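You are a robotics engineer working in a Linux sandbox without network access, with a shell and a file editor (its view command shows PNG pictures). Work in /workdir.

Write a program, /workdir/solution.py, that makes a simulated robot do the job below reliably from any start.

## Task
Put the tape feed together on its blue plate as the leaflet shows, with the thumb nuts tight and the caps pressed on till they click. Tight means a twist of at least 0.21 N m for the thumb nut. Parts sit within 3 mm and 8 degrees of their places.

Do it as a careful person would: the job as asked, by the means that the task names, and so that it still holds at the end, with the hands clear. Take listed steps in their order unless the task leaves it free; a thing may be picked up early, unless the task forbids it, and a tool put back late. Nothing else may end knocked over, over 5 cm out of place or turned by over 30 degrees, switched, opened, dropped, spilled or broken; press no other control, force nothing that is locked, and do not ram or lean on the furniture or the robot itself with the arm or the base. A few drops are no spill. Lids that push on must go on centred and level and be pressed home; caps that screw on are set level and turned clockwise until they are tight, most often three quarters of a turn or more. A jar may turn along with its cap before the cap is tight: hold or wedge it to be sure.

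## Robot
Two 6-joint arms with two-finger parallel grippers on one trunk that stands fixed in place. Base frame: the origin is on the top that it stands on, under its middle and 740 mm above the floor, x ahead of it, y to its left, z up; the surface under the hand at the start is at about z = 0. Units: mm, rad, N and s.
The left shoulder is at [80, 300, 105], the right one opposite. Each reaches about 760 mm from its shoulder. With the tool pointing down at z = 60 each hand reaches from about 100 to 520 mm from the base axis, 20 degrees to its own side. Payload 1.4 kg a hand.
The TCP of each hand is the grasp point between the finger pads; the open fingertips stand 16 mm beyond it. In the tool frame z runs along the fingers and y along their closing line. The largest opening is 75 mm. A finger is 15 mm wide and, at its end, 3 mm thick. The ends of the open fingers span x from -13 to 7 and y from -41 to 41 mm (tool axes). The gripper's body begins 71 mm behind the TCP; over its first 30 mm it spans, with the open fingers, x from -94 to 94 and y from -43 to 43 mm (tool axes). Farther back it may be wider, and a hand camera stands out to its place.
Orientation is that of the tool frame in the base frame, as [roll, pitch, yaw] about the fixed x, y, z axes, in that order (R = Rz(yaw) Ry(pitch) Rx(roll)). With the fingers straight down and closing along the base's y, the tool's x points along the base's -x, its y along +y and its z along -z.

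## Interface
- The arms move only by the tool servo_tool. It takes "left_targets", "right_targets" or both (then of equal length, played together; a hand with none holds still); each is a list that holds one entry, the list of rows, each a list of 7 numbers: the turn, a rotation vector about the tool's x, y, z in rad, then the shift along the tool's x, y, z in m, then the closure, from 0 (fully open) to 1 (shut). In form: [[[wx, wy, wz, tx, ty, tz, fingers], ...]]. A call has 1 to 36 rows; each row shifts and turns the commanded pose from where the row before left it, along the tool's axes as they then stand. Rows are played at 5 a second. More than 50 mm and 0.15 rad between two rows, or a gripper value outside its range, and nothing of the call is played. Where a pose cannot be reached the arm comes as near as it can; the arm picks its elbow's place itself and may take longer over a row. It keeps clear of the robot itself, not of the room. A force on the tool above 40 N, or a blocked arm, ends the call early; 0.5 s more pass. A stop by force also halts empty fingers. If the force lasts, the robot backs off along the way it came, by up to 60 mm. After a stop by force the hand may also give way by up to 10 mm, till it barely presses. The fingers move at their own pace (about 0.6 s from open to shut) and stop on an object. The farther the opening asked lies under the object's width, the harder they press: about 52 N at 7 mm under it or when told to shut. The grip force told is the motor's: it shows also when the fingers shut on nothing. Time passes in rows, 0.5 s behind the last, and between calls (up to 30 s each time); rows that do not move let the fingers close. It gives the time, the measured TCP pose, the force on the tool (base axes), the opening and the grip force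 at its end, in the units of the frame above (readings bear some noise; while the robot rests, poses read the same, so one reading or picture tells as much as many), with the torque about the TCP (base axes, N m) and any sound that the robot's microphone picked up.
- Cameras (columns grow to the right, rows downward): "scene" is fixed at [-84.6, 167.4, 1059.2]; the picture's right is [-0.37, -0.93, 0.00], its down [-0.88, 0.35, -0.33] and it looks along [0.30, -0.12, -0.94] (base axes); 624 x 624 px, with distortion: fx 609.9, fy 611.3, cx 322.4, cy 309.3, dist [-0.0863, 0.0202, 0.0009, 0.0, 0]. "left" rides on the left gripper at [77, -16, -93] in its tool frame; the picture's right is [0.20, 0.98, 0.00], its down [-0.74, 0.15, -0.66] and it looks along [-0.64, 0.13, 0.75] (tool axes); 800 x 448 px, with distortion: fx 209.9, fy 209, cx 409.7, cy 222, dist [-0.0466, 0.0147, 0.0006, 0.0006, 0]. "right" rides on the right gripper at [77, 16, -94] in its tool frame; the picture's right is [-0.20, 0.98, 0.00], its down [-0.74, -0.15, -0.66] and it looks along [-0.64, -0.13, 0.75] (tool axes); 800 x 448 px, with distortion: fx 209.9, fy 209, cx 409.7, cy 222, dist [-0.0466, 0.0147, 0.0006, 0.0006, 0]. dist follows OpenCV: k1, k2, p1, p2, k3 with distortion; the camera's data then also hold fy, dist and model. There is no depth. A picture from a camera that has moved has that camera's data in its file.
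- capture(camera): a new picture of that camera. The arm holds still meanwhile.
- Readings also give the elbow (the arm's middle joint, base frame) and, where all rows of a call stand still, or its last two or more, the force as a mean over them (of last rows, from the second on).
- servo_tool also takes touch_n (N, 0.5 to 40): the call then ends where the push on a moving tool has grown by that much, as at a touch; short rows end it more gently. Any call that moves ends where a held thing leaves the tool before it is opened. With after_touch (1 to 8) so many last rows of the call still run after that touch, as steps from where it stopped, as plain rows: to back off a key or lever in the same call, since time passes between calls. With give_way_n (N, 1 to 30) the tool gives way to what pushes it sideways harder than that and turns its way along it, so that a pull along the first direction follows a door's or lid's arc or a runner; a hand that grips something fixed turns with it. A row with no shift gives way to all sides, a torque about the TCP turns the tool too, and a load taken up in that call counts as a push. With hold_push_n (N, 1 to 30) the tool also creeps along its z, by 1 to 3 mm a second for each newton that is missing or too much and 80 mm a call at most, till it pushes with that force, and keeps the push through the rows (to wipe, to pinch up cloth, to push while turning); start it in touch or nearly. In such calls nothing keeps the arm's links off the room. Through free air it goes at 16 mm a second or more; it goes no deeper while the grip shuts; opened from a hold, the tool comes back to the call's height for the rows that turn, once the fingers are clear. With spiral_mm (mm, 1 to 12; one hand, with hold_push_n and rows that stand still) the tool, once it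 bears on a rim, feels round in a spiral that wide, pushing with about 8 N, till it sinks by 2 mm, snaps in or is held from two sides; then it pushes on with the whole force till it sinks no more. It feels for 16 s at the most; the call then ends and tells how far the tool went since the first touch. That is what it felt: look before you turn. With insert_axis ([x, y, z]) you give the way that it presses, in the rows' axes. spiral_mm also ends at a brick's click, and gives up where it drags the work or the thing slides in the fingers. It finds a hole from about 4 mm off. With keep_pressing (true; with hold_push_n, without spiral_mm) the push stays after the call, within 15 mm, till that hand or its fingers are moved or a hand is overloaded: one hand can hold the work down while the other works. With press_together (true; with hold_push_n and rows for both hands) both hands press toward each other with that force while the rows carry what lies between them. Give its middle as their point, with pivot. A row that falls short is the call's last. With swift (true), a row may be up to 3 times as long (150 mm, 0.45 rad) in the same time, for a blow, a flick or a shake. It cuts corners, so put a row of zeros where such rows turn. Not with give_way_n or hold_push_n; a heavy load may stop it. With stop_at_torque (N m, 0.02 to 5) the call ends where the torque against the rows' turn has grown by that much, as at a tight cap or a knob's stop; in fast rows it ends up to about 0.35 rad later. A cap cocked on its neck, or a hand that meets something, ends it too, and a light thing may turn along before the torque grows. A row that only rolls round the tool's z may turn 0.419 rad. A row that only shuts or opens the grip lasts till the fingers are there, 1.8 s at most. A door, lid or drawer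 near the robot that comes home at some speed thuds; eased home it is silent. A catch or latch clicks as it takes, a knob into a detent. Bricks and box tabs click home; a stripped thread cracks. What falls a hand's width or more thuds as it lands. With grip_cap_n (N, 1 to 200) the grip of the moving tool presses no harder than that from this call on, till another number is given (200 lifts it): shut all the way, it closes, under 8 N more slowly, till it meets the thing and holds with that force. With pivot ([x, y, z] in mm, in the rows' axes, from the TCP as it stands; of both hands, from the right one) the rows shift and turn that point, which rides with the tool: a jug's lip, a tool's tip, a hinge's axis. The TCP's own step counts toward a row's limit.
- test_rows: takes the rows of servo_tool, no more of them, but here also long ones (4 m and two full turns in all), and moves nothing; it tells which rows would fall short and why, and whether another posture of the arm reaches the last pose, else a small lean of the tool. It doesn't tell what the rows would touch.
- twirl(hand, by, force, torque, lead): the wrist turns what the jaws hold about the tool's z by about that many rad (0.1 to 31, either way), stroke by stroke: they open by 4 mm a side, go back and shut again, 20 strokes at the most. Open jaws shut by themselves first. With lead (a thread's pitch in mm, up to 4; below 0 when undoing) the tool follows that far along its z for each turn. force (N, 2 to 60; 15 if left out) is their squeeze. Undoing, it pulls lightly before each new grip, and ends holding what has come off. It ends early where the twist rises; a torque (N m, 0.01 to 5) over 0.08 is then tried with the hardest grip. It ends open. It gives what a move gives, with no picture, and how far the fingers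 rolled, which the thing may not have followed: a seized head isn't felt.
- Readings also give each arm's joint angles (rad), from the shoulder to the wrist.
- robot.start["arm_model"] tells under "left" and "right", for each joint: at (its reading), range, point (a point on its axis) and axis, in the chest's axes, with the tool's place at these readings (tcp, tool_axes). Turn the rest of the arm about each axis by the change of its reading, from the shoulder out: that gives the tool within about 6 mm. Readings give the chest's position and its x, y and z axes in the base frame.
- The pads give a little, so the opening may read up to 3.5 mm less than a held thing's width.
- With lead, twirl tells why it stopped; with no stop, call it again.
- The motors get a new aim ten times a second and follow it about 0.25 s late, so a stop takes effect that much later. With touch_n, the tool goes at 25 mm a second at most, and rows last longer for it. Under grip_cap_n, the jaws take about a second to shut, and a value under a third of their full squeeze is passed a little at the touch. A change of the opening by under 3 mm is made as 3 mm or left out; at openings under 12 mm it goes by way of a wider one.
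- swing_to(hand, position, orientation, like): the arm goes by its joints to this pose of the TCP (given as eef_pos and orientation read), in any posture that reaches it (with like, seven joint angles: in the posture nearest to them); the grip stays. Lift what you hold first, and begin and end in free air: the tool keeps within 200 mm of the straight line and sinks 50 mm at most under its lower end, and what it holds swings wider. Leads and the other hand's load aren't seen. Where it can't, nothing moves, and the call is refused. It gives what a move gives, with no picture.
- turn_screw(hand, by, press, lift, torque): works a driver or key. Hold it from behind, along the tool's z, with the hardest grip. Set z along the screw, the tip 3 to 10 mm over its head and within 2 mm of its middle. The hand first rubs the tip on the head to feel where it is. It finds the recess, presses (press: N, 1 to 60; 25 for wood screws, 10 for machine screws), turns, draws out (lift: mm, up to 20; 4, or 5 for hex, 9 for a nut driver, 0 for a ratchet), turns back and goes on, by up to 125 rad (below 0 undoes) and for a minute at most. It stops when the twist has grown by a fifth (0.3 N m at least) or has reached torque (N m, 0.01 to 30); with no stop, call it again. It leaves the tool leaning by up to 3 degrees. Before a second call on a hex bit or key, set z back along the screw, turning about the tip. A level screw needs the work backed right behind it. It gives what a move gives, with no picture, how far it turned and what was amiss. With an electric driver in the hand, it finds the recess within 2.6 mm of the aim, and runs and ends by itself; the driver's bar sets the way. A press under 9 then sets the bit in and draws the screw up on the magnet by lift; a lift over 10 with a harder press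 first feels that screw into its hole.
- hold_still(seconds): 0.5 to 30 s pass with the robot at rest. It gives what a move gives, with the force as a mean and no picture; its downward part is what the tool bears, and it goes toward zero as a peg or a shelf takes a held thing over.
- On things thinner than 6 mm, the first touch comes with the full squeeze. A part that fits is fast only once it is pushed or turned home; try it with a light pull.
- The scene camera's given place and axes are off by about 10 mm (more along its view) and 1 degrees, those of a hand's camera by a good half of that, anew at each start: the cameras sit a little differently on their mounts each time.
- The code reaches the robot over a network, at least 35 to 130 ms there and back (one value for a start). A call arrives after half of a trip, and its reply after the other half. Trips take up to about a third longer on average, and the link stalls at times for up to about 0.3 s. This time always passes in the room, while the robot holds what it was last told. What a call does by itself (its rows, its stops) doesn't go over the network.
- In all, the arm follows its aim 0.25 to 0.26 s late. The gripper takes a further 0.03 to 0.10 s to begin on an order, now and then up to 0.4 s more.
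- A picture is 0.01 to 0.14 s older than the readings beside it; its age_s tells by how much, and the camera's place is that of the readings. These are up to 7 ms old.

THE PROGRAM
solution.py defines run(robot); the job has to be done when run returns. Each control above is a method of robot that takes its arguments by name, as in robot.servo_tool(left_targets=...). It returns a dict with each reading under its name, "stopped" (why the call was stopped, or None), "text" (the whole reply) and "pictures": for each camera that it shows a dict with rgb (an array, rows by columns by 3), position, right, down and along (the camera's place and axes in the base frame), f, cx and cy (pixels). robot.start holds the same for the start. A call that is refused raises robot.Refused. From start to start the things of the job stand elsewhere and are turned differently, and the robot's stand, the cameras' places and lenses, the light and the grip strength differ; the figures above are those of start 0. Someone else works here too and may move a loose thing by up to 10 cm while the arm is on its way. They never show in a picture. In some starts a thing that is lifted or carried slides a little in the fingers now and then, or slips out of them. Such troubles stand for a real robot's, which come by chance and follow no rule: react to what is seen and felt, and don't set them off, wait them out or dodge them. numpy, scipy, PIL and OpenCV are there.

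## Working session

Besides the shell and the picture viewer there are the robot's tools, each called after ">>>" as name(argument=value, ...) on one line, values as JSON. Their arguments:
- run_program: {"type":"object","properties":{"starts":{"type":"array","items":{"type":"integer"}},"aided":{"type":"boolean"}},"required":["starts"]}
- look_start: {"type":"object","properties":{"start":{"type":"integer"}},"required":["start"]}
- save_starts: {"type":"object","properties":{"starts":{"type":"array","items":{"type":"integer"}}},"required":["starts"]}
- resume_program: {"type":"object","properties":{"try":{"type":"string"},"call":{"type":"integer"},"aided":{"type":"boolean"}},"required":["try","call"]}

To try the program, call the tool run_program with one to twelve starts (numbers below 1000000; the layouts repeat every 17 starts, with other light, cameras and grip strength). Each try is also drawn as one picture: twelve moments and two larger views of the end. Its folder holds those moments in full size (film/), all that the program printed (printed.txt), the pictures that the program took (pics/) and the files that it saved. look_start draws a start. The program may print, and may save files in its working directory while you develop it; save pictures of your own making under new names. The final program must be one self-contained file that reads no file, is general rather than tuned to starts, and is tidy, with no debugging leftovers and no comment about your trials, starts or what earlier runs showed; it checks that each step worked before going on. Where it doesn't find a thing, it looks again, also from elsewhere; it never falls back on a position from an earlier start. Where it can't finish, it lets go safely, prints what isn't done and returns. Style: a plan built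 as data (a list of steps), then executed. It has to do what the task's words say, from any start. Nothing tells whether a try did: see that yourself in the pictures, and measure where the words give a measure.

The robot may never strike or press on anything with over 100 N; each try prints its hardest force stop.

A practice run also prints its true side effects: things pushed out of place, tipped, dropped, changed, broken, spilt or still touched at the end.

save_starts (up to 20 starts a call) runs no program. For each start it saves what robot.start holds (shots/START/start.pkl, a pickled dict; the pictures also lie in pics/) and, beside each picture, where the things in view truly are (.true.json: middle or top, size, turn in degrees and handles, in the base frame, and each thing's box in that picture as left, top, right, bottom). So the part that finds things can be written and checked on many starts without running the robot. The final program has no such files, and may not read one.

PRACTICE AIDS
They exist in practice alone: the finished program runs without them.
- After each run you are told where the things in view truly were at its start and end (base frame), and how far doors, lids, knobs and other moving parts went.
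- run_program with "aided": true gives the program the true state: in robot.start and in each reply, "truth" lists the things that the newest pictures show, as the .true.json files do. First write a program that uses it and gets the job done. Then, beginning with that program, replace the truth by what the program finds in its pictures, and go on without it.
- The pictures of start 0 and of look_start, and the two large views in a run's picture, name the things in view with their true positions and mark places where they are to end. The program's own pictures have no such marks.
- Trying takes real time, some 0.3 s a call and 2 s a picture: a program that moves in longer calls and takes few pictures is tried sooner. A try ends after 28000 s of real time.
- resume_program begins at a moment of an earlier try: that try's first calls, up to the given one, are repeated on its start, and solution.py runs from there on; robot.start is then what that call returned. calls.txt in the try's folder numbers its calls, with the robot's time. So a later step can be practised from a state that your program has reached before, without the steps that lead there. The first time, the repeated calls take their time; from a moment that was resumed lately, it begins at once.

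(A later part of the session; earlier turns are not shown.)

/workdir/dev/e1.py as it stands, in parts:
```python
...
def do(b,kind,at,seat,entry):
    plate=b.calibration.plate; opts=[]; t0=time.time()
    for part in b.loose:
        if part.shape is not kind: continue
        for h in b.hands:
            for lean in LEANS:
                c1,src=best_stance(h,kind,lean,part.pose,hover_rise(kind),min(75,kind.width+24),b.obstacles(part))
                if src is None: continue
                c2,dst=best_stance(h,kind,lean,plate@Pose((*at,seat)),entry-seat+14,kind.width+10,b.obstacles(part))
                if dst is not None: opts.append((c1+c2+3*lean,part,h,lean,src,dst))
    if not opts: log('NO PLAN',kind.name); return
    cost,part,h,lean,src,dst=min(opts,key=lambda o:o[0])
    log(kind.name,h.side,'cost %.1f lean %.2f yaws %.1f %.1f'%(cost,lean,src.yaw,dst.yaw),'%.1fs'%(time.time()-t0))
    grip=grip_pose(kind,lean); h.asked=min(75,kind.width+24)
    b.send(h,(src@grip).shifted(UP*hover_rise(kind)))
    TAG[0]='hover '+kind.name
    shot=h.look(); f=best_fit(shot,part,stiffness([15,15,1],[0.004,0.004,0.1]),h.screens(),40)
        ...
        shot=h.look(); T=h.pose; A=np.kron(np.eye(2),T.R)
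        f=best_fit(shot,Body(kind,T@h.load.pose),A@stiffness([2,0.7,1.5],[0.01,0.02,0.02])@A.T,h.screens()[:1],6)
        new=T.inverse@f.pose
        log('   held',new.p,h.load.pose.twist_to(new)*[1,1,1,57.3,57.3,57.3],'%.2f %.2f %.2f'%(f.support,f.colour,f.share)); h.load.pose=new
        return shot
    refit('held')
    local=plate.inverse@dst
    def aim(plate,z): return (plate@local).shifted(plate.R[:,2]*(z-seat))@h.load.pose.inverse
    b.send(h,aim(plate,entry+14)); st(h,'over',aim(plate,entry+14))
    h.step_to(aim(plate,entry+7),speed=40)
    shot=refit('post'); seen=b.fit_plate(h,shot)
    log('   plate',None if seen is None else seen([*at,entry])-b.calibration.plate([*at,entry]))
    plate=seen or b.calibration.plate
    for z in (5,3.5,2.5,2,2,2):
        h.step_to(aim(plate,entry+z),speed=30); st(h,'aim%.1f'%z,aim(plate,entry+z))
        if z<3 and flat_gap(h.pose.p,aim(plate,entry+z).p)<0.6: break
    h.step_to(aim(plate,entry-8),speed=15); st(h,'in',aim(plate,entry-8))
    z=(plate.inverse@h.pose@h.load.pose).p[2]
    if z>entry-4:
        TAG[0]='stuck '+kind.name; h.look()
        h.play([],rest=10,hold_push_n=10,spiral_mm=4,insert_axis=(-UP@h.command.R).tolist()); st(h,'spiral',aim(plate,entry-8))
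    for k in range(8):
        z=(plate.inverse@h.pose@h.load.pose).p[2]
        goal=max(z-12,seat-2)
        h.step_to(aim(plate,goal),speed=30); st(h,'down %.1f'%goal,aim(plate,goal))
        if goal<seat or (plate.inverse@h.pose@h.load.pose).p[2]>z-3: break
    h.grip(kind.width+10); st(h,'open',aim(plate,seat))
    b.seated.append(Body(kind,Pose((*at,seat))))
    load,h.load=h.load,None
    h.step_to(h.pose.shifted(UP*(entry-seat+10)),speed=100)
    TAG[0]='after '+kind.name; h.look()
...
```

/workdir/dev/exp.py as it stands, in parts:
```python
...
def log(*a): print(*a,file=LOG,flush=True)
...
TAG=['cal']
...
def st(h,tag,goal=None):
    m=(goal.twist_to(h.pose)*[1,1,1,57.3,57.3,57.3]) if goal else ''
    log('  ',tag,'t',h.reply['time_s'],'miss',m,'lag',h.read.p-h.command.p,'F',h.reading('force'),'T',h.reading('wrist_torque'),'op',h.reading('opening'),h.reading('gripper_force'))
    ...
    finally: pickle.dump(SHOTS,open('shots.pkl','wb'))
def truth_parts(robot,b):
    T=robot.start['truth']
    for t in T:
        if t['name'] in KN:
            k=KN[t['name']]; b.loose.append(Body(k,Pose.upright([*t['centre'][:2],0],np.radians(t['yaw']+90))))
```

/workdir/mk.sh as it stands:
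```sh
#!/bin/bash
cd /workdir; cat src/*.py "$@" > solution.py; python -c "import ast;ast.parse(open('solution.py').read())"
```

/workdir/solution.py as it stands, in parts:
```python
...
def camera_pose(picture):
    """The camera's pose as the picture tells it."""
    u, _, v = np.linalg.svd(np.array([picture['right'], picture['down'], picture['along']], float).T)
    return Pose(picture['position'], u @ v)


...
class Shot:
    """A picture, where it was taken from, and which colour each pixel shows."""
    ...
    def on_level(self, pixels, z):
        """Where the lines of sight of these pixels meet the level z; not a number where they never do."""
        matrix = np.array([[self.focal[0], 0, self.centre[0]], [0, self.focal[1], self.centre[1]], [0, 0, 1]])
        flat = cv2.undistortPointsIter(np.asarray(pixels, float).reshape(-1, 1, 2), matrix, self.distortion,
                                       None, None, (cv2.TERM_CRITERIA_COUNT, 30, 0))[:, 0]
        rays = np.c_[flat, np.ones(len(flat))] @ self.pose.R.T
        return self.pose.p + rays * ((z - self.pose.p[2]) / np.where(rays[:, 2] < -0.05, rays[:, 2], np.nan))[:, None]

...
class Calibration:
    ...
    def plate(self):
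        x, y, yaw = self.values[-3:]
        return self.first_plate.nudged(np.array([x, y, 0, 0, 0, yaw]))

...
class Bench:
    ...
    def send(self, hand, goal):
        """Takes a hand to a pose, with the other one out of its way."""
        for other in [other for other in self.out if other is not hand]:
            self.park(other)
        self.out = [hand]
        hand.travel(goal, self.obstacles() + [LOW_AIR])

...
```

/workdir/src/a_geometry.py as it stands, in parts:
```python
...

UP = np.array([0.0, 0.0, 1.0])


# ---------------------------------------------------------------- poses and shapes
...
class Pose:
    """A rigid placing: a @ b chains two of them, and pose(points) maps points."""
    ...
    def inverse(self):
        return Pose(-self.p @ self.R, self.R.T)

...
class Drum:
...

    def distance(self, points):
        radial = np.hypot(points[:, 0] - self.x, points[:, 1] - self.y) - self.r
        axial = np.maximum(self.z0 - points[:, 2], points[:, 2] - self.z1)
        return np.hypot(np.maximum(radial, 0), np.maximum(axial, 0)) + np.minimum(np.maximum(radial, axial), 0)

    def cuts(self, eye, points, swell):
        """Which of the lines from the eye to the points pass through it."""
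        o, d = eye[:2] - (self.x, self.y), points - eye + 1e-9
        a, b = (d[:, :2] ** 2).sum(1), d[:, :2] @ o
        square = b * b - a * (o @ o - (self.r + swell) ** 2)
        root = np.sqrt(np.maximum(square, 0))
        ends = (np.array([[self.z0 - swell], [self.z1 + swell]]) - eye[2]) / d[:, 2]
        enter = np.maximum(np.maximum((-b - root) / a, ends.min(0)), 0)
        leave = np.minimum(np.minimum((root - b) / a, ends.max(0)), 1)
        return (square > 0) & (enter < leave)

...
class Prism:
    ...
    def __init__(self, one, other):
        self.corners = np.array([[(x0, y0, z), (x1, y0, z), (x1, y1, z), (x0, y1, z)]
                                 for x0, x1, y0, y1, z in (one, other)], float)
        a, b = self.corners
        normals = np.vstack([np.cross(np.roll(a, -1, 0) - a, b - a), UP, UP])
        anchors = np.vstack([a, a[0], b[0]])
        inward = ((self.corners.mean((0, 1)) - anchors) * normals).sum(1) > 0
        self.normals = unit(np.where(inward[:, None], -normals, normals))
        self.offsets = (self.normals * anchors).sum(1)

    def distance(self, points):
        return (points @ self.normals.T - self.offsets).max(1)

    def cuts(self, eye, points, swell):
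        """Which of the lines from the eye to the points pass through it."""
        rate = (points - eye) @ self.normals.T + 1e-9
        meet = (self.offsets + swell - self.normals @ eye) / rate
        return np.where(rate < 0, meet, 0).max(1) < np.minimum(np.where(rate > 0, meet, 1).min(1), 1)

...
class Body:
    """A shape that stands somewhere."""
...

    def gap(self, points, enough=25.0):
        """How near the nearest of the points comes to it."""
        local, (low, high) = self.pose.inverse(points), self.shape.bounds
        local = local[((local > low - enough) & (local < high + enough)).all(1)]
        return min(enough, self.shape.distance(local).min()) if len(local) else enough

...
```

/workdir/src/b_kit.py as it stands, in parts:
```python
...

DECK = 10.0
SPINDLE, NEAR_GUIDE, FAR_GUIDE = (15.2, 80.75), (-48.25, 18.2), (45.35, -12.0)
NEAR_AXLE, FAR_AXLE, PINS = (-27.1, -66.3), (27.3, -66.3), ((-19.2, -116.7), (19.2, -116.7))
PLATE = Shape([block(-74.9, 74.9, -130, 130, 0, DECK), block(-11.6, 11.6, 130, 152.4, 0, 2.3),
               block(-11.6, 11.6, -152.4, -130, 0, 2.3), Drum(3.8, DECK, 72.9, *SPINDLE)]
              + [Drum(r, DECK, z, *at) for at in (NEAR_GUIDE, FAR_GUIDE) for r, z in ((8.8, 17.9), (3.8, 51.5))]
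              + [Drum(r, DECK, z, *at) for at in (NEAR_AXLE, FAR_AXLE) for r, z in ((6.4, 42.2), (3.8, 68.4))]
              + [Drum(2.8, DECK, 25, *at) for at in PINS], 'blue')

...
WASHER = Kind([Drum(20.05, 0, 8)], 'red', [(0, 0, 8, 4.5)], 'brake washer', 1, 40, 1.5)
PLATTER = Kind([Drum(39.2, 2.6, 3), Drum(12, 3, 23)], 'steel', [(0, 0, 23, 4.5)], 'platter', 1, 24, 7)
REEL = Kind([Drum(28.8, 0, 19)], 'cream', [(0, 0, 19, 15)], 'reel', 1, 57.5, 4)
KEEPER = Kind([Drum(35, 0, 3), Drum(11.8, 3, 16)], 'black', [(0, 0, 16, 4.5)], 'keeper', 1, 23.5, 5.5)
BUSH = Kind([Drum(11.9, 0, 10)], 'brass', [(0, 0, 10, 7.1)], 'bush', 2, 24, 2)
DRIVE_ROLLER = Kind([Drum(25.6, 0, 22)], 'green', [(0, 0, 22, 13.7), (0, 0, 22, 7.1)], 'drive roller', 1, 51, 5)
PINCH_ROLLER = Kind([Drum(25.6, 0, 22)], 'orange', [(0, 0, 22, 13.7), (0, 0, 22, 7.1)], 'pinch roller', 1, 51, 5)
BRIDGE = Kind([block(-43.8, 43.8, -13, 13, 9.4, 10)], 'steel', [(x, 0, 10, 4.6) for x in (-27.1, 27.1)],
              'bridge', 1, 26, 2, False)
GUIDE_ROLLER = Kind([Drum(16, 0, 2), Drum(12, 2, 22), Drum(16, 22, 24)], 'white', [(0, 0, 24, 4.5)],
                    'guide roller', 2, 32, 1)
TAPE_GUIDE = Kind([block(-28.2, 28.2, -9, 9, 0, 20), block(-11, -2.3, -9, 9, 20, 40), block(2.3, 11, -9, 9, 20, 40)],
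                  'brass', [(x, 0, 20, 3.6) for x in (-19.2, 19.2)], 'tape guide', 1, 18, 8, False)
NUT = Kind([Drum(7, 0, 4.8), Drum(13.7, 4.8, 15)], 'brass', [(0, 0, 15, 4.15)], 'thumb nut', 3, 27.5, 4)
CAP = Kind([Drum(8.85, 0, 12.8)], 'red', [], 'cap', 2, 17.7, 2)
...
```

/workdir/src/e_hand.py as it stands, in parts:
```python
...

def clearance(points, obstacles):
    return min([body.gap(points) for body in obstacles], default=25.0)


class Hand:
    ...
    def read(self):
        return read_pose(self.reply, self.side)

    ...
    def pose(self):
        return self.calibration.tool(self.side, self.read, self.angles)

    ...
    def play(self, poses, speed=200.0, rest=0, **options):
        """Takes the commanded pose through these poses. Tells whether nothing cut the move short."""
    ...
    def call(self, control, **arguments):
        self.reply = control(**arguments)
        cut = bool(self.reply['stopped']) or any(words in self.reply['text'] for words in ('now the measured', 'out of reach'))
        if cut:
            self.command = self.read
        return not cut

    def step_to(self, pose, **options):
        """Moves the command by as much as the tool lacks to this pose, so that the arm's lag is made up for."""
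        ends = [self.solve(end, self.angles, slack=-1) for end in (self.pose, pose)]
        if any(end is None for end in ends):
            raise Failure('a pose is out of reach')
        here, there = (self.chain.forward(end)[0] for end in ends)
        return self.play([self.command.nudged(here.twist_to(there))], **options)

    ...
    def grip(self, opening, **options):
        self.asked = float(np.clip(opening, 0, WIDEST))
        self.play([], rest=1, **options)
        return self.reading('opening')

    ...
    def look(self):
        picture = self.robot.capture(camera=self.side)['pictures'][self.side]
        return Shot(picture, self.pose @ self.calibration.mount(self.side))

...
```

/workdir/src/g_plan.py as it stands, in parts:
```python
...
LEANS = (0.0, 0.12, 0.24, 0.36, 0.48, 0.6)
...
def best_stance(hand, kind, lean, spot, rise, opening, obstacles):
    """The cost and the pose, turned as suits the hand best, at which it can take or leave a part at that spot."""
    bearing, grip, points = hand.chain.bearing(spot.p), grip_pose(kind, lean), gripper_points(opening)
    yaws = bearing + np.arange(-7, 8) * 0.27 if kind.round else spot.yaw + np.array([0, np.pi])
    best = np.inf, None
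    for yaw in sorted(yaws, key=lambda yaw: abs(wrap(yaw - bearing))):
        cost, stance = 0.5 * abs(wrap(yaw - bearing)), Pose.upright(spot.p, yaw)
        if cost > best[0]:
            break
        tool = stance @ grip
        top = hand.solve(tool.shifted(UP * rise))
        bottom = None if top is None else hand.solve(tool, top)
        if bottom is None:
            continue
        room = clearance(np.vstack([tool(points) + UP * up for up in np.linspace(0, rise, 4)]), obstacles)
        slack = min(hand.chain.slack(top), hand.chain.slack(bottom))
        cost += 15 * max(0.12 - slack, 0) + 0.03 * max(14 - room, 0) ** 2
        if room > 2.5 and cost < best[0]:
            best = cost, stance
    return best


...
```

>>> run_program(starts=[0], aided=true)

```text
start 0: the program ran to its end; ended at 355 s after 278 calls; force stops 0; side effects: none; picture: runs/008_start0/film.png
truly, at the start (base frame, mm): brake washer middle [114.0, 108.0, 4.0], turned 109.0 degrees; reel platter middle [285.0, 305.0, 12.0], turned 174.0 degrees; small tape reel middle [453.0, 189.0, 10.0], turned 50.0 degrees; keeper disc middle [464.0, 294.0, 8.0], turned -148.0 degrees; roller bush middle [260.0, -160.0, 5.0], turned 135.0 degrees; roller bush middle [111.0, 37.0, 5.0], turned -130.0 degrees; drive roller middle [477.0, -39.0, 11.0], turned -42.0 degrees; pinch roller middle [417.0, -405.0, 11.0], turned -48.0 degrees; roller bridge middle [239.0, -259.0, 5.0], turned -94.0 degrees; guide roller middle [214.0, 27.0, 12.0], turned 155.0 degrees; guide roller middle [425.0, -146.0, 12.0], turned 112.0 degrees; tape guide middle [495.0, -343.0, 20.0], turned -175.0 degrees; thumb nut middle [340.0, -162.0, 8.0], turned 16.0 degrees; thumb nut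 middle [479.0, -277.0, 8.0], turned -10.0 degrees; thumb nut middle [191.0, -109.0, 8.0], turned 74.0 degrees; post cap middle [215.0, -201.0, 8.0], turned -176.0 degrees
truly, at the end (base frame, mm): brake washer middle [114.0, 108.0, 4.0], turned 109.0 degrees; reel platter middle [380.0, 100.0, 24.0], turned 141.0 degrees; small tape reel middle [381.0, 100.0, 25.0], turned 97.0 degrees; keeper disc middle [380.0, 100.0, 43.0], turned -178.0 degrees; roller bush middle [260.0, -160.0, 5.0], turned 135.0 degrees; roller bush middle [111.0, 37.0, 5.0], turned -130.0 degrees; drive roller middle [338.0, -46.0, 23.0], turned -36.0 degrees; pinch roller middle [392.0, -46.0, 23.0], turned 4.0 degrees; roller bridge middle [364.0, -45.0, 50.0], turned -90.0 degrees; guide roller middle [410.0, 7.0, 32.0], turned 130.0 degrees; guide roller middle [316.0, 38.0, 32.0], turned -127.0 degrees; tape guide middle [365.0, -96.0, 32.0], turned -91.0 degrees; thumb nut middle [340.0, -162.0, 8.0], turned 16.0 degrees; thumb nut middle [479.0, -277.0, 8.0], turned -10.0 degrees; thumb nut middle [191.0, -109.0, 8.0], turned 74.0 degrees; post cap middle [215.0, -201.0, 8.0], turned -176.0 degrees
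```

```bash
cd /workdir; cut -c1-190 runs/008_start0/log.txt | head -120
```

```text
left [ 0.1 -0.3 -0.3 -2.7 -0.1 -0.8  0.3 -0.2  0.4 -0.2] [378.8  18.7   0. ]
right [-0.7 -0.4  0.1 -2.7 -1.8 -3.2  0.4 -0.2  0.6  0.3] [379.6  18.8   0. ]
NO PLAN bush
NO PLAN bush
NO PLAN brake washer
platter left cost 0.4 lean 0.12 yaws 0.0 -0.5 0.4s
   seen [13.6  1.  -0.3] 0.88 1.00 0.98
   above t 81.4 miss  lag [-2.8 -1.7  1.6] F [-1.3, -0.3, 1.6] T [-0.01, 0.04, -0.03] op 48.0 0.0
   near t 82.4 miss [-1.2  0.8  4.  -0.1  0.2  0.3] lag [-4.1 -0.9  1.6] F [0.7, -0.2, 2.2] T [-0.05, 0.04, 0.0] op 48.0 0.1
   at t 84.7 miss [ 0.8 -0.1 -0.7 -0.  -0.4 -0. ] lag [-0.3 -1.6 -1.1] F [-0.2, 0.3, -2.1] T [-0.03, 0.01, 0.0] op 48.0 0.0
   seen [ 1.4 -0.1 -1. ] 0.90 1.00 0.88
   shut t 86.3 miss [ 1.6  0.5  0.2  0.2 -0.4  0.1] lag [ 0.5 -1.  -0.3] F [-1.3, 0.3, -0.2] T [-0.02, -0.03, -0.01] op 23.2 51.7
   lift t 87.5 miss  lag [ 3.4 -0.9 -1.9] F [-0.3, 0.4, -1.8] T [-0.07, -0.06, 0.01] op 23.2 51.9
   held [ 1.3  0.2 24.7] [-0.7  0.2 -0.3 -0.2 -0.   0.1] 0.89 1.00 0.86
   over t 90.3 miss [ 2.2 -2.   0.6 -0.4 -0.2 -0.2] lag [ 2.2 -2.   0.5] F [-2.0, 1.3, -2.3] T [-0.05, 0.0, -0.02] op 23.2 51.9
   held [ 1.2  0.3 24.6] [-0.   0.  -0.   0.1  0.1 -0.1] 0.92 0.98 0.86
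   plate [0.2 0.9 0.3]
   aim5.0 t 92.4 miss [-0.1 -0.2 -0.5 -0.1  0.3 -0.1] lag [-2.2  0.4 -1.7] F [-1.5, 1.3, -1.8] T [0.02, 0.06, 0.01] op 23.2 52.0
   aim3.5 t 93.2 miss [ 1.  -0.4 -0.5 -0.  -0.2 -0.1] lag [-1.2  0.  -2.3] F [3.6, -2.6, 1.4] T [-0.03, 0.07, 0.0] op 23.2 51.9
   aim2.5 t 94.0 miss [ 0.9 -0.1  0.1  0.1 -0.3 -0.1] lag [-0.3 -0.  -2.2] F [1.2, -0.4, -1.3] T [-0.03, 0.06, 0.01] op 23.2 52.1
   aim2.0 t 94.8 miss [-0.6  0.8  0.4  0.2 -0.1  0. ] lag [-0.9  0.8 -1.8] F [3.5, -1.7, -0.5] T [0.02, 0.04, -0.06] op 23.2 51.9
   aim2.0 t 95.6 miss [-0.3 -0.2  0.3  0.2 -0.2 -0.1] lag [-1.2  0.7 -1.5] F [-0.3, 0.3, -1.3] T [0.04, 0.09, -0.04] op 23.2 52.0
   in t 97.1 miss [ 0.2  0.1  1.7 -0.1 -0.2  0.2] lag [-1.   0.8  0.2] F [0.7, -0.7, 0.9] T [0.01, 0.07, 0.0] op 23.2 52.1
   down 54.6 t 98.0 miss [0.6 0.1 1.9 0.1 0.1 0.3] lag [-0.4  0.8  2.1] F [0.2, 0.2, 0.9] T [-0.02, 0.04, -0.04] op 23.2 52.2
   down 44.6 t 99.2 miss [ 0.2 -0.1 -0.7 -0.2  0.   0.3] lag [-0.2  0.8  1.4] F [2.3, -0.7, 1.1] T [0.03, 0.02, -0.02] op 23.2 51.6
   down 31.9 t 100.2 miss [ 0.4 -0.   0.6 -0.3 -0.1  0.3] lag [0.2 0.7 2. ] F [0.3, -1.3, 0.1] T [0.0, 0.06, 0.03] op 23.2 51.7
   down 20.5 t 101.1 miss [-0.3 -0.7 -0.2 -0.3 -0.2  0.2] lag [-0.1  0.   1.7] F [-1.3, 0.2, 0.8] T [0.03, 0.07, 0.05] op 23.2 52.0
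   down 16.0 t 101.9 miss [-0.2 -0.8 -0.2 -0.1  0.2 -0.2] lag [-0.2 -0.7  1.5] F [-1.8, -0.3, 0.2] T [0.0, 0.03, 0.06] op 23.2 52.2
   open t 102.9 miss [-0.4 -0.4 -2.9 -0.   0.3 -0.2] lag [-0.4 -0.3  0.8] F [0.0, 0.7, 0.9] T [-0.04, 0.04, 0.03] op 34.0 0.1
pinch roller right cost 0.7 lean 0.12 yaws -0.3 0.6 0.4s
   seen [ 8.6 -2.4 -2. ] 0.98 1.00 1.00
   above t 113.4 miss  lag [-1.7 -0.7  2.2] F [-0.4, -0.3, 1.0] T [0.03, 0.02, 0.06] op 75.0 0.1
   near t 114.4 miss [-0.6  1.   5.3  0.   0.2 -0. ] lag [-2.2  0.3  3.6] F [0.3, 0.4, 0.9] T [0.04, 0.03, -0.01] op 75.0 0.1
   at t 116.7 miss [ 1.2  0.6 -1.8 -0.1 -0.3 -0. ] lag [ 1.4  0.9 -1.5] F [-1.5, 0.9, -1.0] T [0.06, -0.03, 0.03] op 75.0 0.1
   seen [ 2.7  1.6 -1.9] 0.98 1.00 1.00
   shut t 118.3 miss [ 1.5  0.9 -1.5 -0.2 -0.4  0.1] lag [ 1.7  1.2 -1.2] F [-1.9, 0.8, 0.2] T [0.03, -0.05, 0.03] op 50.0 52.1
   lift t 119.4 miss  lag [ 5.6 -0.2 -2.9] F [-0.1, -0.7, -2.4] T [-0.03, -0.07, 0.0] op 50.0 52.7
   held [ 0.2 -0.3 22.2] [-0.3 -0.3 -0.1  0.3 -0.1 -0.2] 0.98 1.00 0.93
   over t 122.3 miss [ 2.8  0.4  0.1  0.5 -0.7  0.4] lag [ 2.7  0.4 -0.1] F [-4.2, -2.3, -2.4] T [-0.01, -0.02, 0.04] op 50.0 52.2
   held [ 0.2 -0.4 22.1] [-0.  -0.1 -0.1  0.3  0.1 -0.2] 0.95 1.00 0.93
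   plate [-1.1  0.7 -0.8]
   aim5.0 t 124.4 miss [ 0.9 -1.1 -0.4 -0.4  0.1 -0.3] lag [-0.5 -2.6 -0.4] F [1.7, 2.2, 1.3] T [0.01, -0.02, 0.02] op 50.0 52.1
   aim3.5 t 125.2 miss [ 1.  -0.5 -1.9 -0.3 -0.  -0.1] lag [ 0.6 -3.1 -2.2] F [5.1, 3.3, 1.0] T [-0.06, 0.02, 0.02] op 50.0 52.3
   aim2.5 t 125.9 miss [ 0.6  1.2 -0.9 -0.1 -0.1 -0.1] lag [ 1.2 -1.8 -3.2] F [2.8, 2.0, 0.0] T [-0.04, 0.01, 0.02] op 50.0 52.1
   aim2.0 t 126.7 miss [ 0.3  0.4  0.7  0.3  0.  -0.1] lag [ 1.5 -1.4 -2.5] F [4.0, 3.4, -0.4] T [-0.04, 0.01, -0.02] op 50.0 51.8
   in t 128.1 miss [-2.1 -0.6 -0.4  0.2  0.2 -0.1] lag [-0.6 -2.1 -3. ] F [5.0, 2.3, 0.4] T [-0.07, 0.01, -0.01] op 50.0 51.6
   down 48.0 t 129.3 miss [-1.2 -0.   3.6  0.3 -0.1 -0.1] lag [-1.8 -2.1  0.6] F [2.0, 2.0, 0.0] T [-0.06, 0.01, 0.04] op 50.0 51.9
   down 39.6 t 130.3 miss [-0.3  0.3  1.7  0.1 -0.1 -0.1] lag [-2.1 -1.7  2.3] F [-0.7, -0.1, 0.2] T [-0.05, -0.02, 0.0] op 50.0 51.9
   down 29.4 t 131.2 miss [ 0.4  0.6  1.6 -0.   0.  -0. ] lag [-1.7 -1.1  3.9] F [-0.4, -0.8, 0.6] T [-0.02, 0.05, -0.05] op 50.0 52.2
   down 19.0 t 132.4 miss [ 0.1  0.1 -1.4 -0.   0.  -0. ] lag [-1.6 -1.   2.5] F [-0.7, -0.2, 0.1] T [-0.04, 0.04, -0.05] op 50.0 52.1
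   open t 133.4 miss [ 0.4  0.5 -3.   0.  -0.  -0. ] lag [-1.3 -0.5  2. ] F [-4.3, -2.6, -1.2] T [0.0, 0.02, -0.03] op 61.0 0.0
drive roller right cost 2.7 lean 0.24 yaws 0.0 0.2 0.6s
   seen [15.2 -2.1 -2.3] 0.97 1.00 1.00
   above t 141.7 miss  lag [ 1.4 -0.   1.1] F [-0.7, -1.3, 0.2] T [-0.02, -0.08, -0.04] op 75.0 0.0
   near t 142.7 miss [-5.5 -2.8  1.6 -0.9  1.2  0.3] lag [-4.1 -2.9 -1. ] F [4.9, 3.4, 1.0] T [-0.02, 0.06, -0.02] op 75.0 0.0
   at t 143.5 miss [ 0.9  0.5 -0.1 -0.  -0.2  0.1] lag [-3.3 -2.3 -1.1] F [-0.6, -0.9, -1.3] T [-0.08, 0.0, 0.05] op 75.0 0.0
   seen [-2.   2.5  1. ] 0.96 1.00 1.00
   shut t 145.1 miss [ 4.5  2.5  2.5  0.5 -1.   0. ] lag [ 0.4 -0.3  1.4] F [-6.0, -3.3, 0.0] T [-0.01, -0.01, 0.0] op 48.4 51.9
   lift t 146.2 miss  lag [ 2.5  0.8 -3. ] F [-0.1, -0.3, -1.4] T [0.01, -0.08, -0.02] op 48.4 52.2
   held [ 8.  -0.3 22.6] [-1.1 -0.3  0.3 -0.3 -0.5  0.3] 0.97 1.00 0.95
   over t 149.2 miss [-2.1 -2.6  0.8 -0.9  0.5  0.3] lag [-2.1 -2.8  0.9] F [2.3, 2.4, 0.3] T [-0.05, -0.01, 0.01] op 48.4 51.9
   held [ 8.  -0.3 22.6] [-0.  -0.   0.   0.  -0.1 -0. ] 0.99 1.00 0.95
   plate [-0.6  0.4  0.4]
   aim5.0 t 151.2 miss [ 0.7  0.5  0.2  0.2 -0.4  0.2] lag [-0.9 -1.9  0.3] F [2.8, 2.9, 0.0] T [-0.08, 0.02, 0.02] op 48.4 51.6
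   aim3.5 t 152.0 miss [ 0.9  0.2  0.9  0.3 -0.3  0.1] lag [ 0.  -1.7  1.1] F [-2.0, -1.3, -1.2] T [-0.03, -0.06, -0.02] op 48.4 52.5
   aim2.5 t 152.8 miss [ 0.3  0.8  1.1  0.3 -0.2 -0. ] lag [ 0.4 -0.9  2.2] F [-1.1, -1.3, 0.0] T [-0.03, -0.03, 0.03] op 48.4 51.3
   aim2.0 t 153.5 miss [-0.2 -0.5 -0.3  0.   0.  -0.2] lag [ 0.2 -1.4  1.9] F [-0.9, -0.5, 0.1] T [-0.04, -0.05, 0.02] op 48.4 51.9
   in t 154.9 miss [-1.  -1.  -0.5 -0.3  0.4 -0.1] lag [-0.8 -2.5  1.5] F [-0.4, -0.1, 1.0] T [-0.07, 0.02, 0.03] op 48.4 50.9
   down 48.0 t 156.1 miss [ 0.  -0.7 -0.7 -0.2  0.3 -0.2] lag [-0.8 -3.1  0.8] F [0.4, 0.9, 1.0] T [-0.07, -0.01, 0.01] op 48.4 52.0
   down 35.3 t 157.2 miss [ 0.3  0.9  1.   0.1  0.1 -0.1] lag [-0.5 -2.2  1.9] F [0.4, -0.4, 0.4] T [-0.06, 0.03, 0.01] op 48.4 51.4
   down 24.3 t 158.4 miss [-0.3 -0.   0.4  0.2 -0.  -0.2] lag [-0.9 -2.2  2.3] F [-1.1, 0.3, 0.7] T [-0.04, 0.0, -0.03] op 48.4 51.8
   down 18.0 t 159.4 miss [ 0.2  0.4  0.8  0.3 -0.2 -0.1] lag [-0.6 -1.8  3. ] F [0.5, -0.5, 0.6] T [-0.04, 0.01, -0.01] op 48.4 51.9
   open t 160.3 miss [-0.1  0.8 -1.7  0.3 -0.2 -0. ] lag [-0.9 -1.3  2.5] F [-0.5, -1.0, 1.2] T [-0.04, 0.03, -0.01] op 61.4 0.1
guide roller right cost 1.4 lean 0.24 yaws 1.1 0.7 1.3s
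   seen [13.3  1.2 -0.9] 0.81 0.93 1.00
   above t 167.9 miss  lag [-1.3 -4.   2.6] F [-0.3, 0.6, 1.4] T [-0.06, 0.01, -0.01] op 56.4 0.1
   near t 169.1 miss [-0.8  1.9  2.3  0.3 -0.1  0.1] lag [-2.1 -2.1  0.8] F [-0.7, -0.5, 1.4] T [-0.01, 0.01, 0.01] op 56.4 0.0
   at t 171.5 miss [-0.1  1.7  1.1  0.2  0.   0.2] lag [-1.2  2.7  4.1] F [-1.9, -2.1, 8.0] T [-0.06, -0.19, -0.02] op 56.2 0.0
   seen [ 0.6  0.6 -0.1] 0.69 0.69 1.00
   shut t 173.1 miss [0.6 1.7 1.  0.2 0.  0.2] lag [-0.5  2.7  4. ] F [-0.9, -2.8, 8.4] T [0.04, 0.01, 0.0] op 30.8 51.6
   lift t 174.3 miss  lag [ 0.8  4.4 -4. ] F [-0.3, -0.5, -1.2] T [0.04, 0.02, -0.02] op 30.8 52.1
   held [ 3.7 -0.2 17.8] [ 1.2 -0.2 -1.6 -0.1 -0.5  0.1] 0.85 0.43 0.92
   over t 177.0 miss [ 1.1  2.9  2.   1.  -0.9  0.6] lag [1.  2.8 1.6] F [-4.9, -4.4, -2.1] T [0.03, -0.01, 0.04] op 30.8 52.2
   held [ 3.6 -0.2 17.7] [-0.1  0.  -0.1  0.2 -0.5 -0.2] 0.82 0.50 0.92
   plate [-0.1 -1.1 -0. ]
   aim5.0 t 179.3 miss [-0.2  0.4 -0.5 -0.1  0.1  0.1] lag [-1.3  0.7  1.3] F [-4.4, -3.9, -1.6] T [0.05, 0.03, 0.04] op 30.8 52.2
   aim3.5 t 180.1 miss [-0.9 -1.3 -1.9 -0.4  0.5  0. ] lag [-2.3 -0.7 -0.5] F [4.4, 4.8, 3.7] T [-0.05, 0.01, 0.05] op 30.8 52.1
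   aim2.5 t 180.9 miss [-0.3 -0.7  0.1 -0.2  0.3  0. ] lag [-2.6 -1.4 -0.4] F [-2.1, -1.1, -0.7] T [0.0, 0.03, 0.03] op 30.8 52.0
   aim2.0 t 181.6 miss [ 0.3  0.1 -0.6 -0.1  0.1  0. ] lag [-2.4 -1.3 -1. ] F [2.5, 2.4, 0.7] T [0.0, 0.05, 0.01] op 30.8 51.8
   in t 183.0 miss [-0.1  1.2 -0.7  0.2 -0.  -0. ] lag [-2.4 -0.  -1.6] F [5.2, 3.7, 1.0] T [-0.02, 0.02, 0.0] op 30.8 51.5
   down 30.8 t 184.2 miss [ 0.6  0.5  1.5  0.2 -0.1 -0.1] lag [-1.8  0.4 -0.2] F [3.0, 2.4, 0.5] T [0.01, 0.03, 0.05] op 30.8 51.9
   down 20.4 t 185.2 miss [ 0.5  0.8  0.   0.4 -0.1 -0.2] lag [-1.3  1.2 -0.2] F [3.7, 4.0, 1.2] T [-0.03, -0.01, 0.0] op 30.8 52.0
   down 16.0 t 185.9 miss [ 0.2  0.9  3.1  0.2 -0.1 -0. ] lag [-1.1  2.1  2.8] F [2.4, 1.3, 3.5] T [0.01, 0.05, -0.02] op 30.8 51.7
   open t 186.9 miss [ 0.6  0.4  0.8  0.  -0.2 -0.1] lag [-0.7  1.7  2.6] F [-2.0, -1.9, -0.1] T [0.01, 0.02, 0.0] op 41.6 0.0
guide roller right cost 1.9 lean 0.12 yaws -1.2 0.9 0.9s
   seen [12.9 -3.5 -3.4] 0.85 1.00 1.00
   above t 196.3 miss  lag [-2.  -0.4 -0.5] F [-0.5, 0.0, -0.9] T [-0.01, 0.03, -0.01] op 55.6 0.0
   near t 197.4 miss [-1.1  0.4  6.6  0.  -0.3  0.3] lag [-3.1 -0.1  2.1] F [0.2, -1.1, 1.6] T [0.02, 0.01, -0.04] op 55.6 0.0
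   at t 199.0 miss [ 0.9  0.   0.3  0.1 -0.1  0.3] lag [-1.  -0.6  2.7] F [0.6, 0.2, 5.7] T [-0.04, 0.12, 0.0] op 55.6 0.1
   seen [-0.7  0.7 -1. ] 0.73 0.91 1.00
   shut t 200.5 miss [-1.   0.4 -0.1 -0.1  0.3  0.6] lag [-2.9 -0.2  2.4] F [-3.1, -1.0, 3.6] T [0.08, -0.03, 0.04] op 30.8 52.0
   lift t 201.7 miss  lag [ 1.6  2.2 -3.6] F [0.7, -0.1, -1.4] T [0.02, -0.01, 0.04] op 30.8 51.7
   held [ 2.4 -0.2 17.7] [ 1.4 -0.2 -1.  -0.2 -0.9  0.1] 0.77 0.95 0.93
   over t 206.8 miss [ 1.1  0.2  0.3  0.3 -0.5 -0.5] lag [1.  0.2 0.1] F [-3.4, -4.5, -2.3] T [0.0, -0.02, -0.02] op 30.8 52.3
   held [ 2.3 -0.1 17.6] [-0.1  0.1 -0.1 -0.  -0.   0. ] 0.79 0.52 0.92
   plate [-1.   1.3  1.2]
   aim5.0 t 208.7 miss [ 0.3 -0.1  1.6 -0.1  0.1 -0.1] lag [-1.3 -2.3  2.1] F [-3.9, -4.8, -1.0] T [-0.05, 0.02, -0.01] op 30.8 52.1
   aim3.5 t 209.5 miss [ 0.8  1.   0.7 -0.1 -0.1 -0.1] lag [-0.5 -1.2  2.8] F [0.8, 0.3, 2.0] T [-0.05, 0.0, -0.02] op 30.8 51.9
   aim2.5 t 210.3 miss [-0.   0.5 -3.7  0.   0.3  0.3] lag [-0.6 -0.8 -0.9] F [2.7, 4.0, 1.0] T [-0.05, -0.02, -0.03] op 30.8 52.3
   in t 211.5 miss [ 1.1 -0.6 -0.2 -0.   0.1  0.3] lag [ 0.5 -1.4 -1. ] F [3.5, 4.6, 1.1] T [-0.03, 0.0, -0.01] op 30.8 52.1
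   down 31.3 t 212.6 miss [-0.   0.  -0.6  0.3 -0.1  0.4] lag [ 0.5 -1.4 -1.7] F [4.0, 4.6, 0.1] T [0.0, 0.02, 0.01] op 30.8 51.9
   down 18.7 t 213.6 miss [ 0.2 -0.2  1.8  0.3 -0.1  0.4] lag [ 0.6 -1.6  0. ] F [-0.3, -1.2, -0.8] T [-0.03, 0.02, 0.05] op 30.8 52.3
   down 16.0 t 214.4 miss [-0.2  0.6  3.   0.4 -0.2  0. ] lag [ 0.4 -1.   3. ] F [0.3, -0.3, 0.8] T [-0.03, 0.05, 0.02] op 30.8 51.6
   open t 215.3 miss [ 0.8  2.3 -1.2  0.3 -0.2 -0. ] lag [1.4 0.7 0.8] F [-4.3, -4.9, -1.1] T [0.0, 0.01, 0.0] op 41.8 0.1
reel left cost 3.9 lean 0.12 yaws -1.4 -0.5 0.8s
   seen [13.2  1.  -0.5] 0.96 1.00 1.00
   above t 231.9 miss  lag [-3.1  0.6  2.8] F [-0.5, 0.6, 0.7] T [0.05, 0.03, 0.04] op 74.6 0.1
   near t 232.9 miss [ 0.3  1.9  5.  -0.2  0.  -0.2] lag [-2.8  2.4  3.8] F [-0.9, 1.1, 1.8] T [0.1, 0.04, 0.05] op 74.6 0.1
   at t 235.2 miss [ 0.6 -0.7 -1.5 -0.2 -0.1 -0.1] lag [ 0.1  1.1 -1.5] F [2.5, -0.8, 0.2] T [0.02, -0.01, -0.03] op 74.6 0.1
   seen [-0.2 -1.1 -0.3] 0.89 1.00 1.00
```

View /workdir/runs/008_start0/film.png

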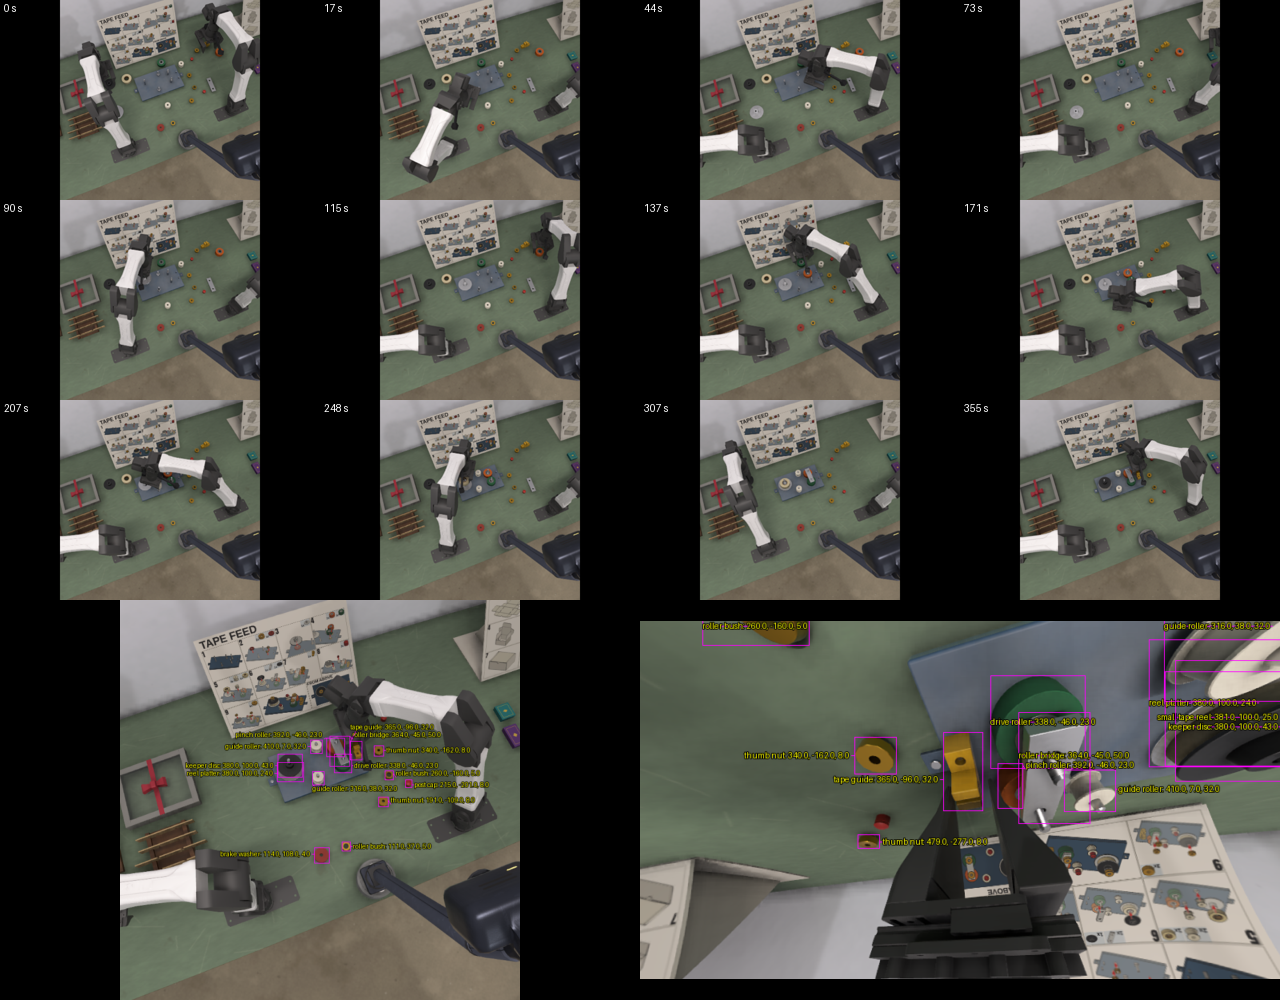

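```bash
cd /workdir
python - <<'E'
s=open('src/b_kit.py').read()
s=s.replace('DECK = 10.0','DECK = 12.0').replace('152.4, 0, 2.3)','152.4, 0, 4.2)').replace('-130, 0, 2.3)','-130, 0, 4.2)').replace('DECK, 72.9,','DECK, 74.9,').replace('((8.8, 17.9), (3.8, 51.5))','((8.8, 19.9), (3.8, 53.5))').replace('((6.4, 42.2), (3.8, 68.4))','((6.4, 44.2), (3.8, 70.4))').replace('DECK, 25, *at','DECK, 27, *at')
open('src/b_kit.py','w').write(s)
s=open('src/a_geometry.py').read()
s=s.replace('''        a, b = self.corners
        normals =''','''        a, b = self.corners
        self.z1 = max(one[4], other[4])
        normals =''')
s=s.replace('''    def distance(self, points):
        return np.min([solid.distance(points) for solid in self.solids], axis=0)

''','')
a=s.index('    def gap(self, points'); b=s.index('    def cuts(self, eye, points, swell):\n        back')
s=s[:a]+'''    def gap(self, points, floor):
        """How near the nearest of the points comes to those of its solids that rise above the floor."""
        local, (low, high) = self.pose.inverse(points), self.shape.bounds
        local = local[((local > low - AMPLE) & (local < high + AMPLE)).all(1)]
        solids = [solid for solid in self.shape.solids if len(local) and self.pose.p[2] + solid.z1 > floor]
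        return min([AMPLE] + [solid.distance(local).min() for solid in solids])

'''+s[b:]
s=s.replace('UP = np.array([0.0, 0.0, 1.0])\n','UP = np.array([0.0, 0.0, 1.0])\nAMPLE = 20.0\n')
open('src/a_geometry.py','w').write(s)
s=open('src/e_hand.py').read()
s=s.replace('''def clearance(points, obstacles):
    return min([body.gap(points) for body in obstacles], default=25.0)''','''def clearance(points, obstacles, floor=-1.0):
    return min(body.gap(points, floor) for body in obstacles)''')
open('src/e_hand.py','w').write(s)
s=open('src/g_plan.py').read()
s=s.replace('''for up in np.linspace(0, rise, 4)]), obstacles)''','''for up in np.linspace(0, rise, 4)]), obstacles,
                         floor=spot.p[2] + kind.tips)''')
open('src/g_plan.py','w').write(s)
s=open('dev/e1.py').read()
a=s.index('def do(')
s='''STEPS=[(BUSH,FAR_AXLE,12,70.4),(BUSH,NEAR_AXLE,12,70.4),(WASHER,SPINDLE,12,74.9),(PLATTER,SPINDLE,20,74.9),(PINCH_ROLLER,FAR_AXLE,22,70.4),(DRIVE_ROLLER,NEAR_AXLE,22,70.4),
 (GUIDE_ROLLER,FAR_GUIDE,20,53.5),(GUIDE_ROLLER,NEAR_GUIDE,20,53.5),(REEL,SPINDLE,23,74.9),(BRIDGE,(0.1,-66.3),44.4,70.4),(KEEPER,SPINDLE,43,74.9),(TAPE_GUIDE,(0,-116.7),12,27),
 (CAP,NEAR_GUIDE,45,53.5),(CAP,FAR_GUIDE,45,53.5),(NUT,NEAR_AXLE,54.4,70.4),(NUT,SPINDLE,59,74.9),(NUT,FAR_AXLE,54.4,70.4)]
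'''+s[a:]
s=s.replace("for lean in LEANS:","for lean in (LEANS[:1] if kind is NUT else LEANS):")
s=s.replace("entry-seat+14,kind.width+10","entry-seat+(8 if kind is NUT else 14),kind.width+10")
s=s.replace("b.send(h,aim(plate,entry+14))","b.send(h,aim(plate,entry+(9 if kind is NUT else 14)))")
s=s.replace('''    h.step_to(aim(plate,entry-8),speed=15)''','''    Z=lambda:(plate.inverse@h.pose@h.load.pose).p[2]
    if kind is CAP:
        for z in range(4):
            h.step_to(aim(plate,Z()-4),speed=15); st(h,'cap z=%.1f'%Z(),aim(plate,Z()))
        for f in (10,20,30):
            h.play([],rest=10,hold_push_n=f); st(h,'push %d z=%.1f'%(f,Z()),aim(plate,Z()))
        return finish(b,h,kind,at,seat,entry)
    if kind is NUT:
        h.step_to(aim(plate,entry-4),speed=15); st(h,'nut z=%.1f'%Z(),aim(plate,Z()))
        for k in range(8):
            h.call(b.robot.twirl,hand=h.side,by=6.0 if k<2 else 25.0,force=15,torque=0.3,lead=1.25); h.command=h.read; st(h,'twirl z=%.1f'%Z(),aim(plate,Z()))
            TAG[0]='twirl'; h.look(); log('      truth',[(t['centre'],t['yaw'],t['tilt'],t['foot_top_z']) for t in SHOTS[-1]['truth'] if t['name']=='thumb nut' and t['centre'][2]>30])
            if 'tight' in h.reply['text'] or 'rose' in h.reply['text']: break
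        return finish(b,h,kind,at,seat,entry)
    h.step_to(aim(plate,entry-8),speed=15)''')
s=s.replace('''    h.grip(kind.width+10); st(h,'open',aim(plate,seat))
''','''    finish(b,h,kind,at,seat,entry)
def finish(b,h,kind,at,seat,entry):
    h.grip(kind.width+10); st(h,'open')
''')
s=s.replace("truth_parts(robot,b)\n","truth_parts(robot,b); b.loose.append(Body(CAP,Pose((427,-214,0))))\n")
open('dev/e1.py','w').write(s)
E
python - <<'E'
import sys; sys.path.insert(0,'dev')
from lib import *
s=pickle.load(open('shots/0/start.pkl','rb')); sc=Shot(s['pictures']['scene'],camera_pose(s['pictures']['scene']))
print(sc.on_level([[411,185],[450,286],[403,234]],8))
E
```

```text
[[ 431.17 -225.82    8.  ]
 [ 209.75 -204.42    8.  ]
 [ 339.17 -166.78    8.  ]]
```

```bash
cd /workdir; sed -i 's/Pose((427,-214,0))/Pose((432,-221,0))/' dev/e1.py; ./mk.sh dev/exp.py dev/e1.py
```

```text
(no output)
```

>>> run_program(starts=[0], aided=true)

```text
start 0: the program ran to its end; ended at 739 s after 487 calls; force stops 1, the hardest at 40 N; side effects: none; picture: runs/009_start0/film.png
truly, at the start (base frame, mm): brake washer middle [114.0, 108.0, 4.0], turned 109.0 degrees; reel platter middle [285.0, 305.0, 12.0], turned 174.0 degrees; small tape reel middle [453.0, 189.0, 10.0], turned 50.0 degrees; keeper disc middle [464.0, 294.0, 8.0], turned -148.0 degrees; roller bush middle [260.0, -160.0, 5.0], turned 135.0 degrees; roller bush middle [111.0, 37.0, 5.0], turned -130.0 degrees; drive roller middle [477.0, -39.0, 11.0], turned -42.0 degrees; pinch roller middle [417.0, -405.0, 11.0], turned -48.0 degrees; roller bridge middle [239.0, -259.0, 5.0], turned -94.0 degrees; guide roller middle [214.0, 27.0, 12.0], turned 155.0 degrees; guide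 roller middle [425.0, -146.0, 12.0], turned 112.0 degrees; tape guide middle [495.0, -343.0, 20.0], turned -175.0 degrees; thumb nut middle [340.0, -162.0, 8.0], turned 16.0 degrees; thumb nut middle [479.0, -277.0, 8.0], turned -10.0 degrees; thumb nut middle [191.0, -109.0, 8.0], turned 74.0 degrees; post cap middle [215.0, -201.0, 8.0], turned -176.0 degrees
truly, at the end (base frame, mm): brake washer middle [357.0, 106.0, 16.0], turned 118.0 degrees; reel platter middle [380.0, 100.0, 31.0], turned 141.0 degrees; small tape reel middle [381.0, 101.0, 32.0], turned 98.0 degrees; keeper disc middle [381.0, 100.0, 51.0], turned -178.0 degrees; drive roller middle [338.0, -47.0, 33.0], turned -34.0 degrees; pinch roller middle [392.0, -47.0, 33.0], turned 4.0 degrees; roller bridge middle [364.0, -46.0, 50.0], turned -89.0 degrees; guide roller middle [410.0, 8.0, 32.0], turned -94.0 degrees; guide roller middle [317.0, 38.0, 32.0], turned -124.0 degrees; tape guide middle [365.0, -96.0, 32.0], turned -91.0 degrees; thumb nut middle [392.0, -46.0, 70.0], turned -177.0 degrees; thumb nut middle [479.0, -277.0, 8.0], turned -10.0 degrees; thumb nut middle [255.0, -22.0, 8.0], turned 24.0 degrees; post cap middle [513.0, -26.0, 8.0], turned -148.0 degrees; post cap middle [317.0, 38.0, 53.0], turned 135.0 degrees; long partition middle [229.0, 485.0, 17.0], turned -90.0 degrees
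```

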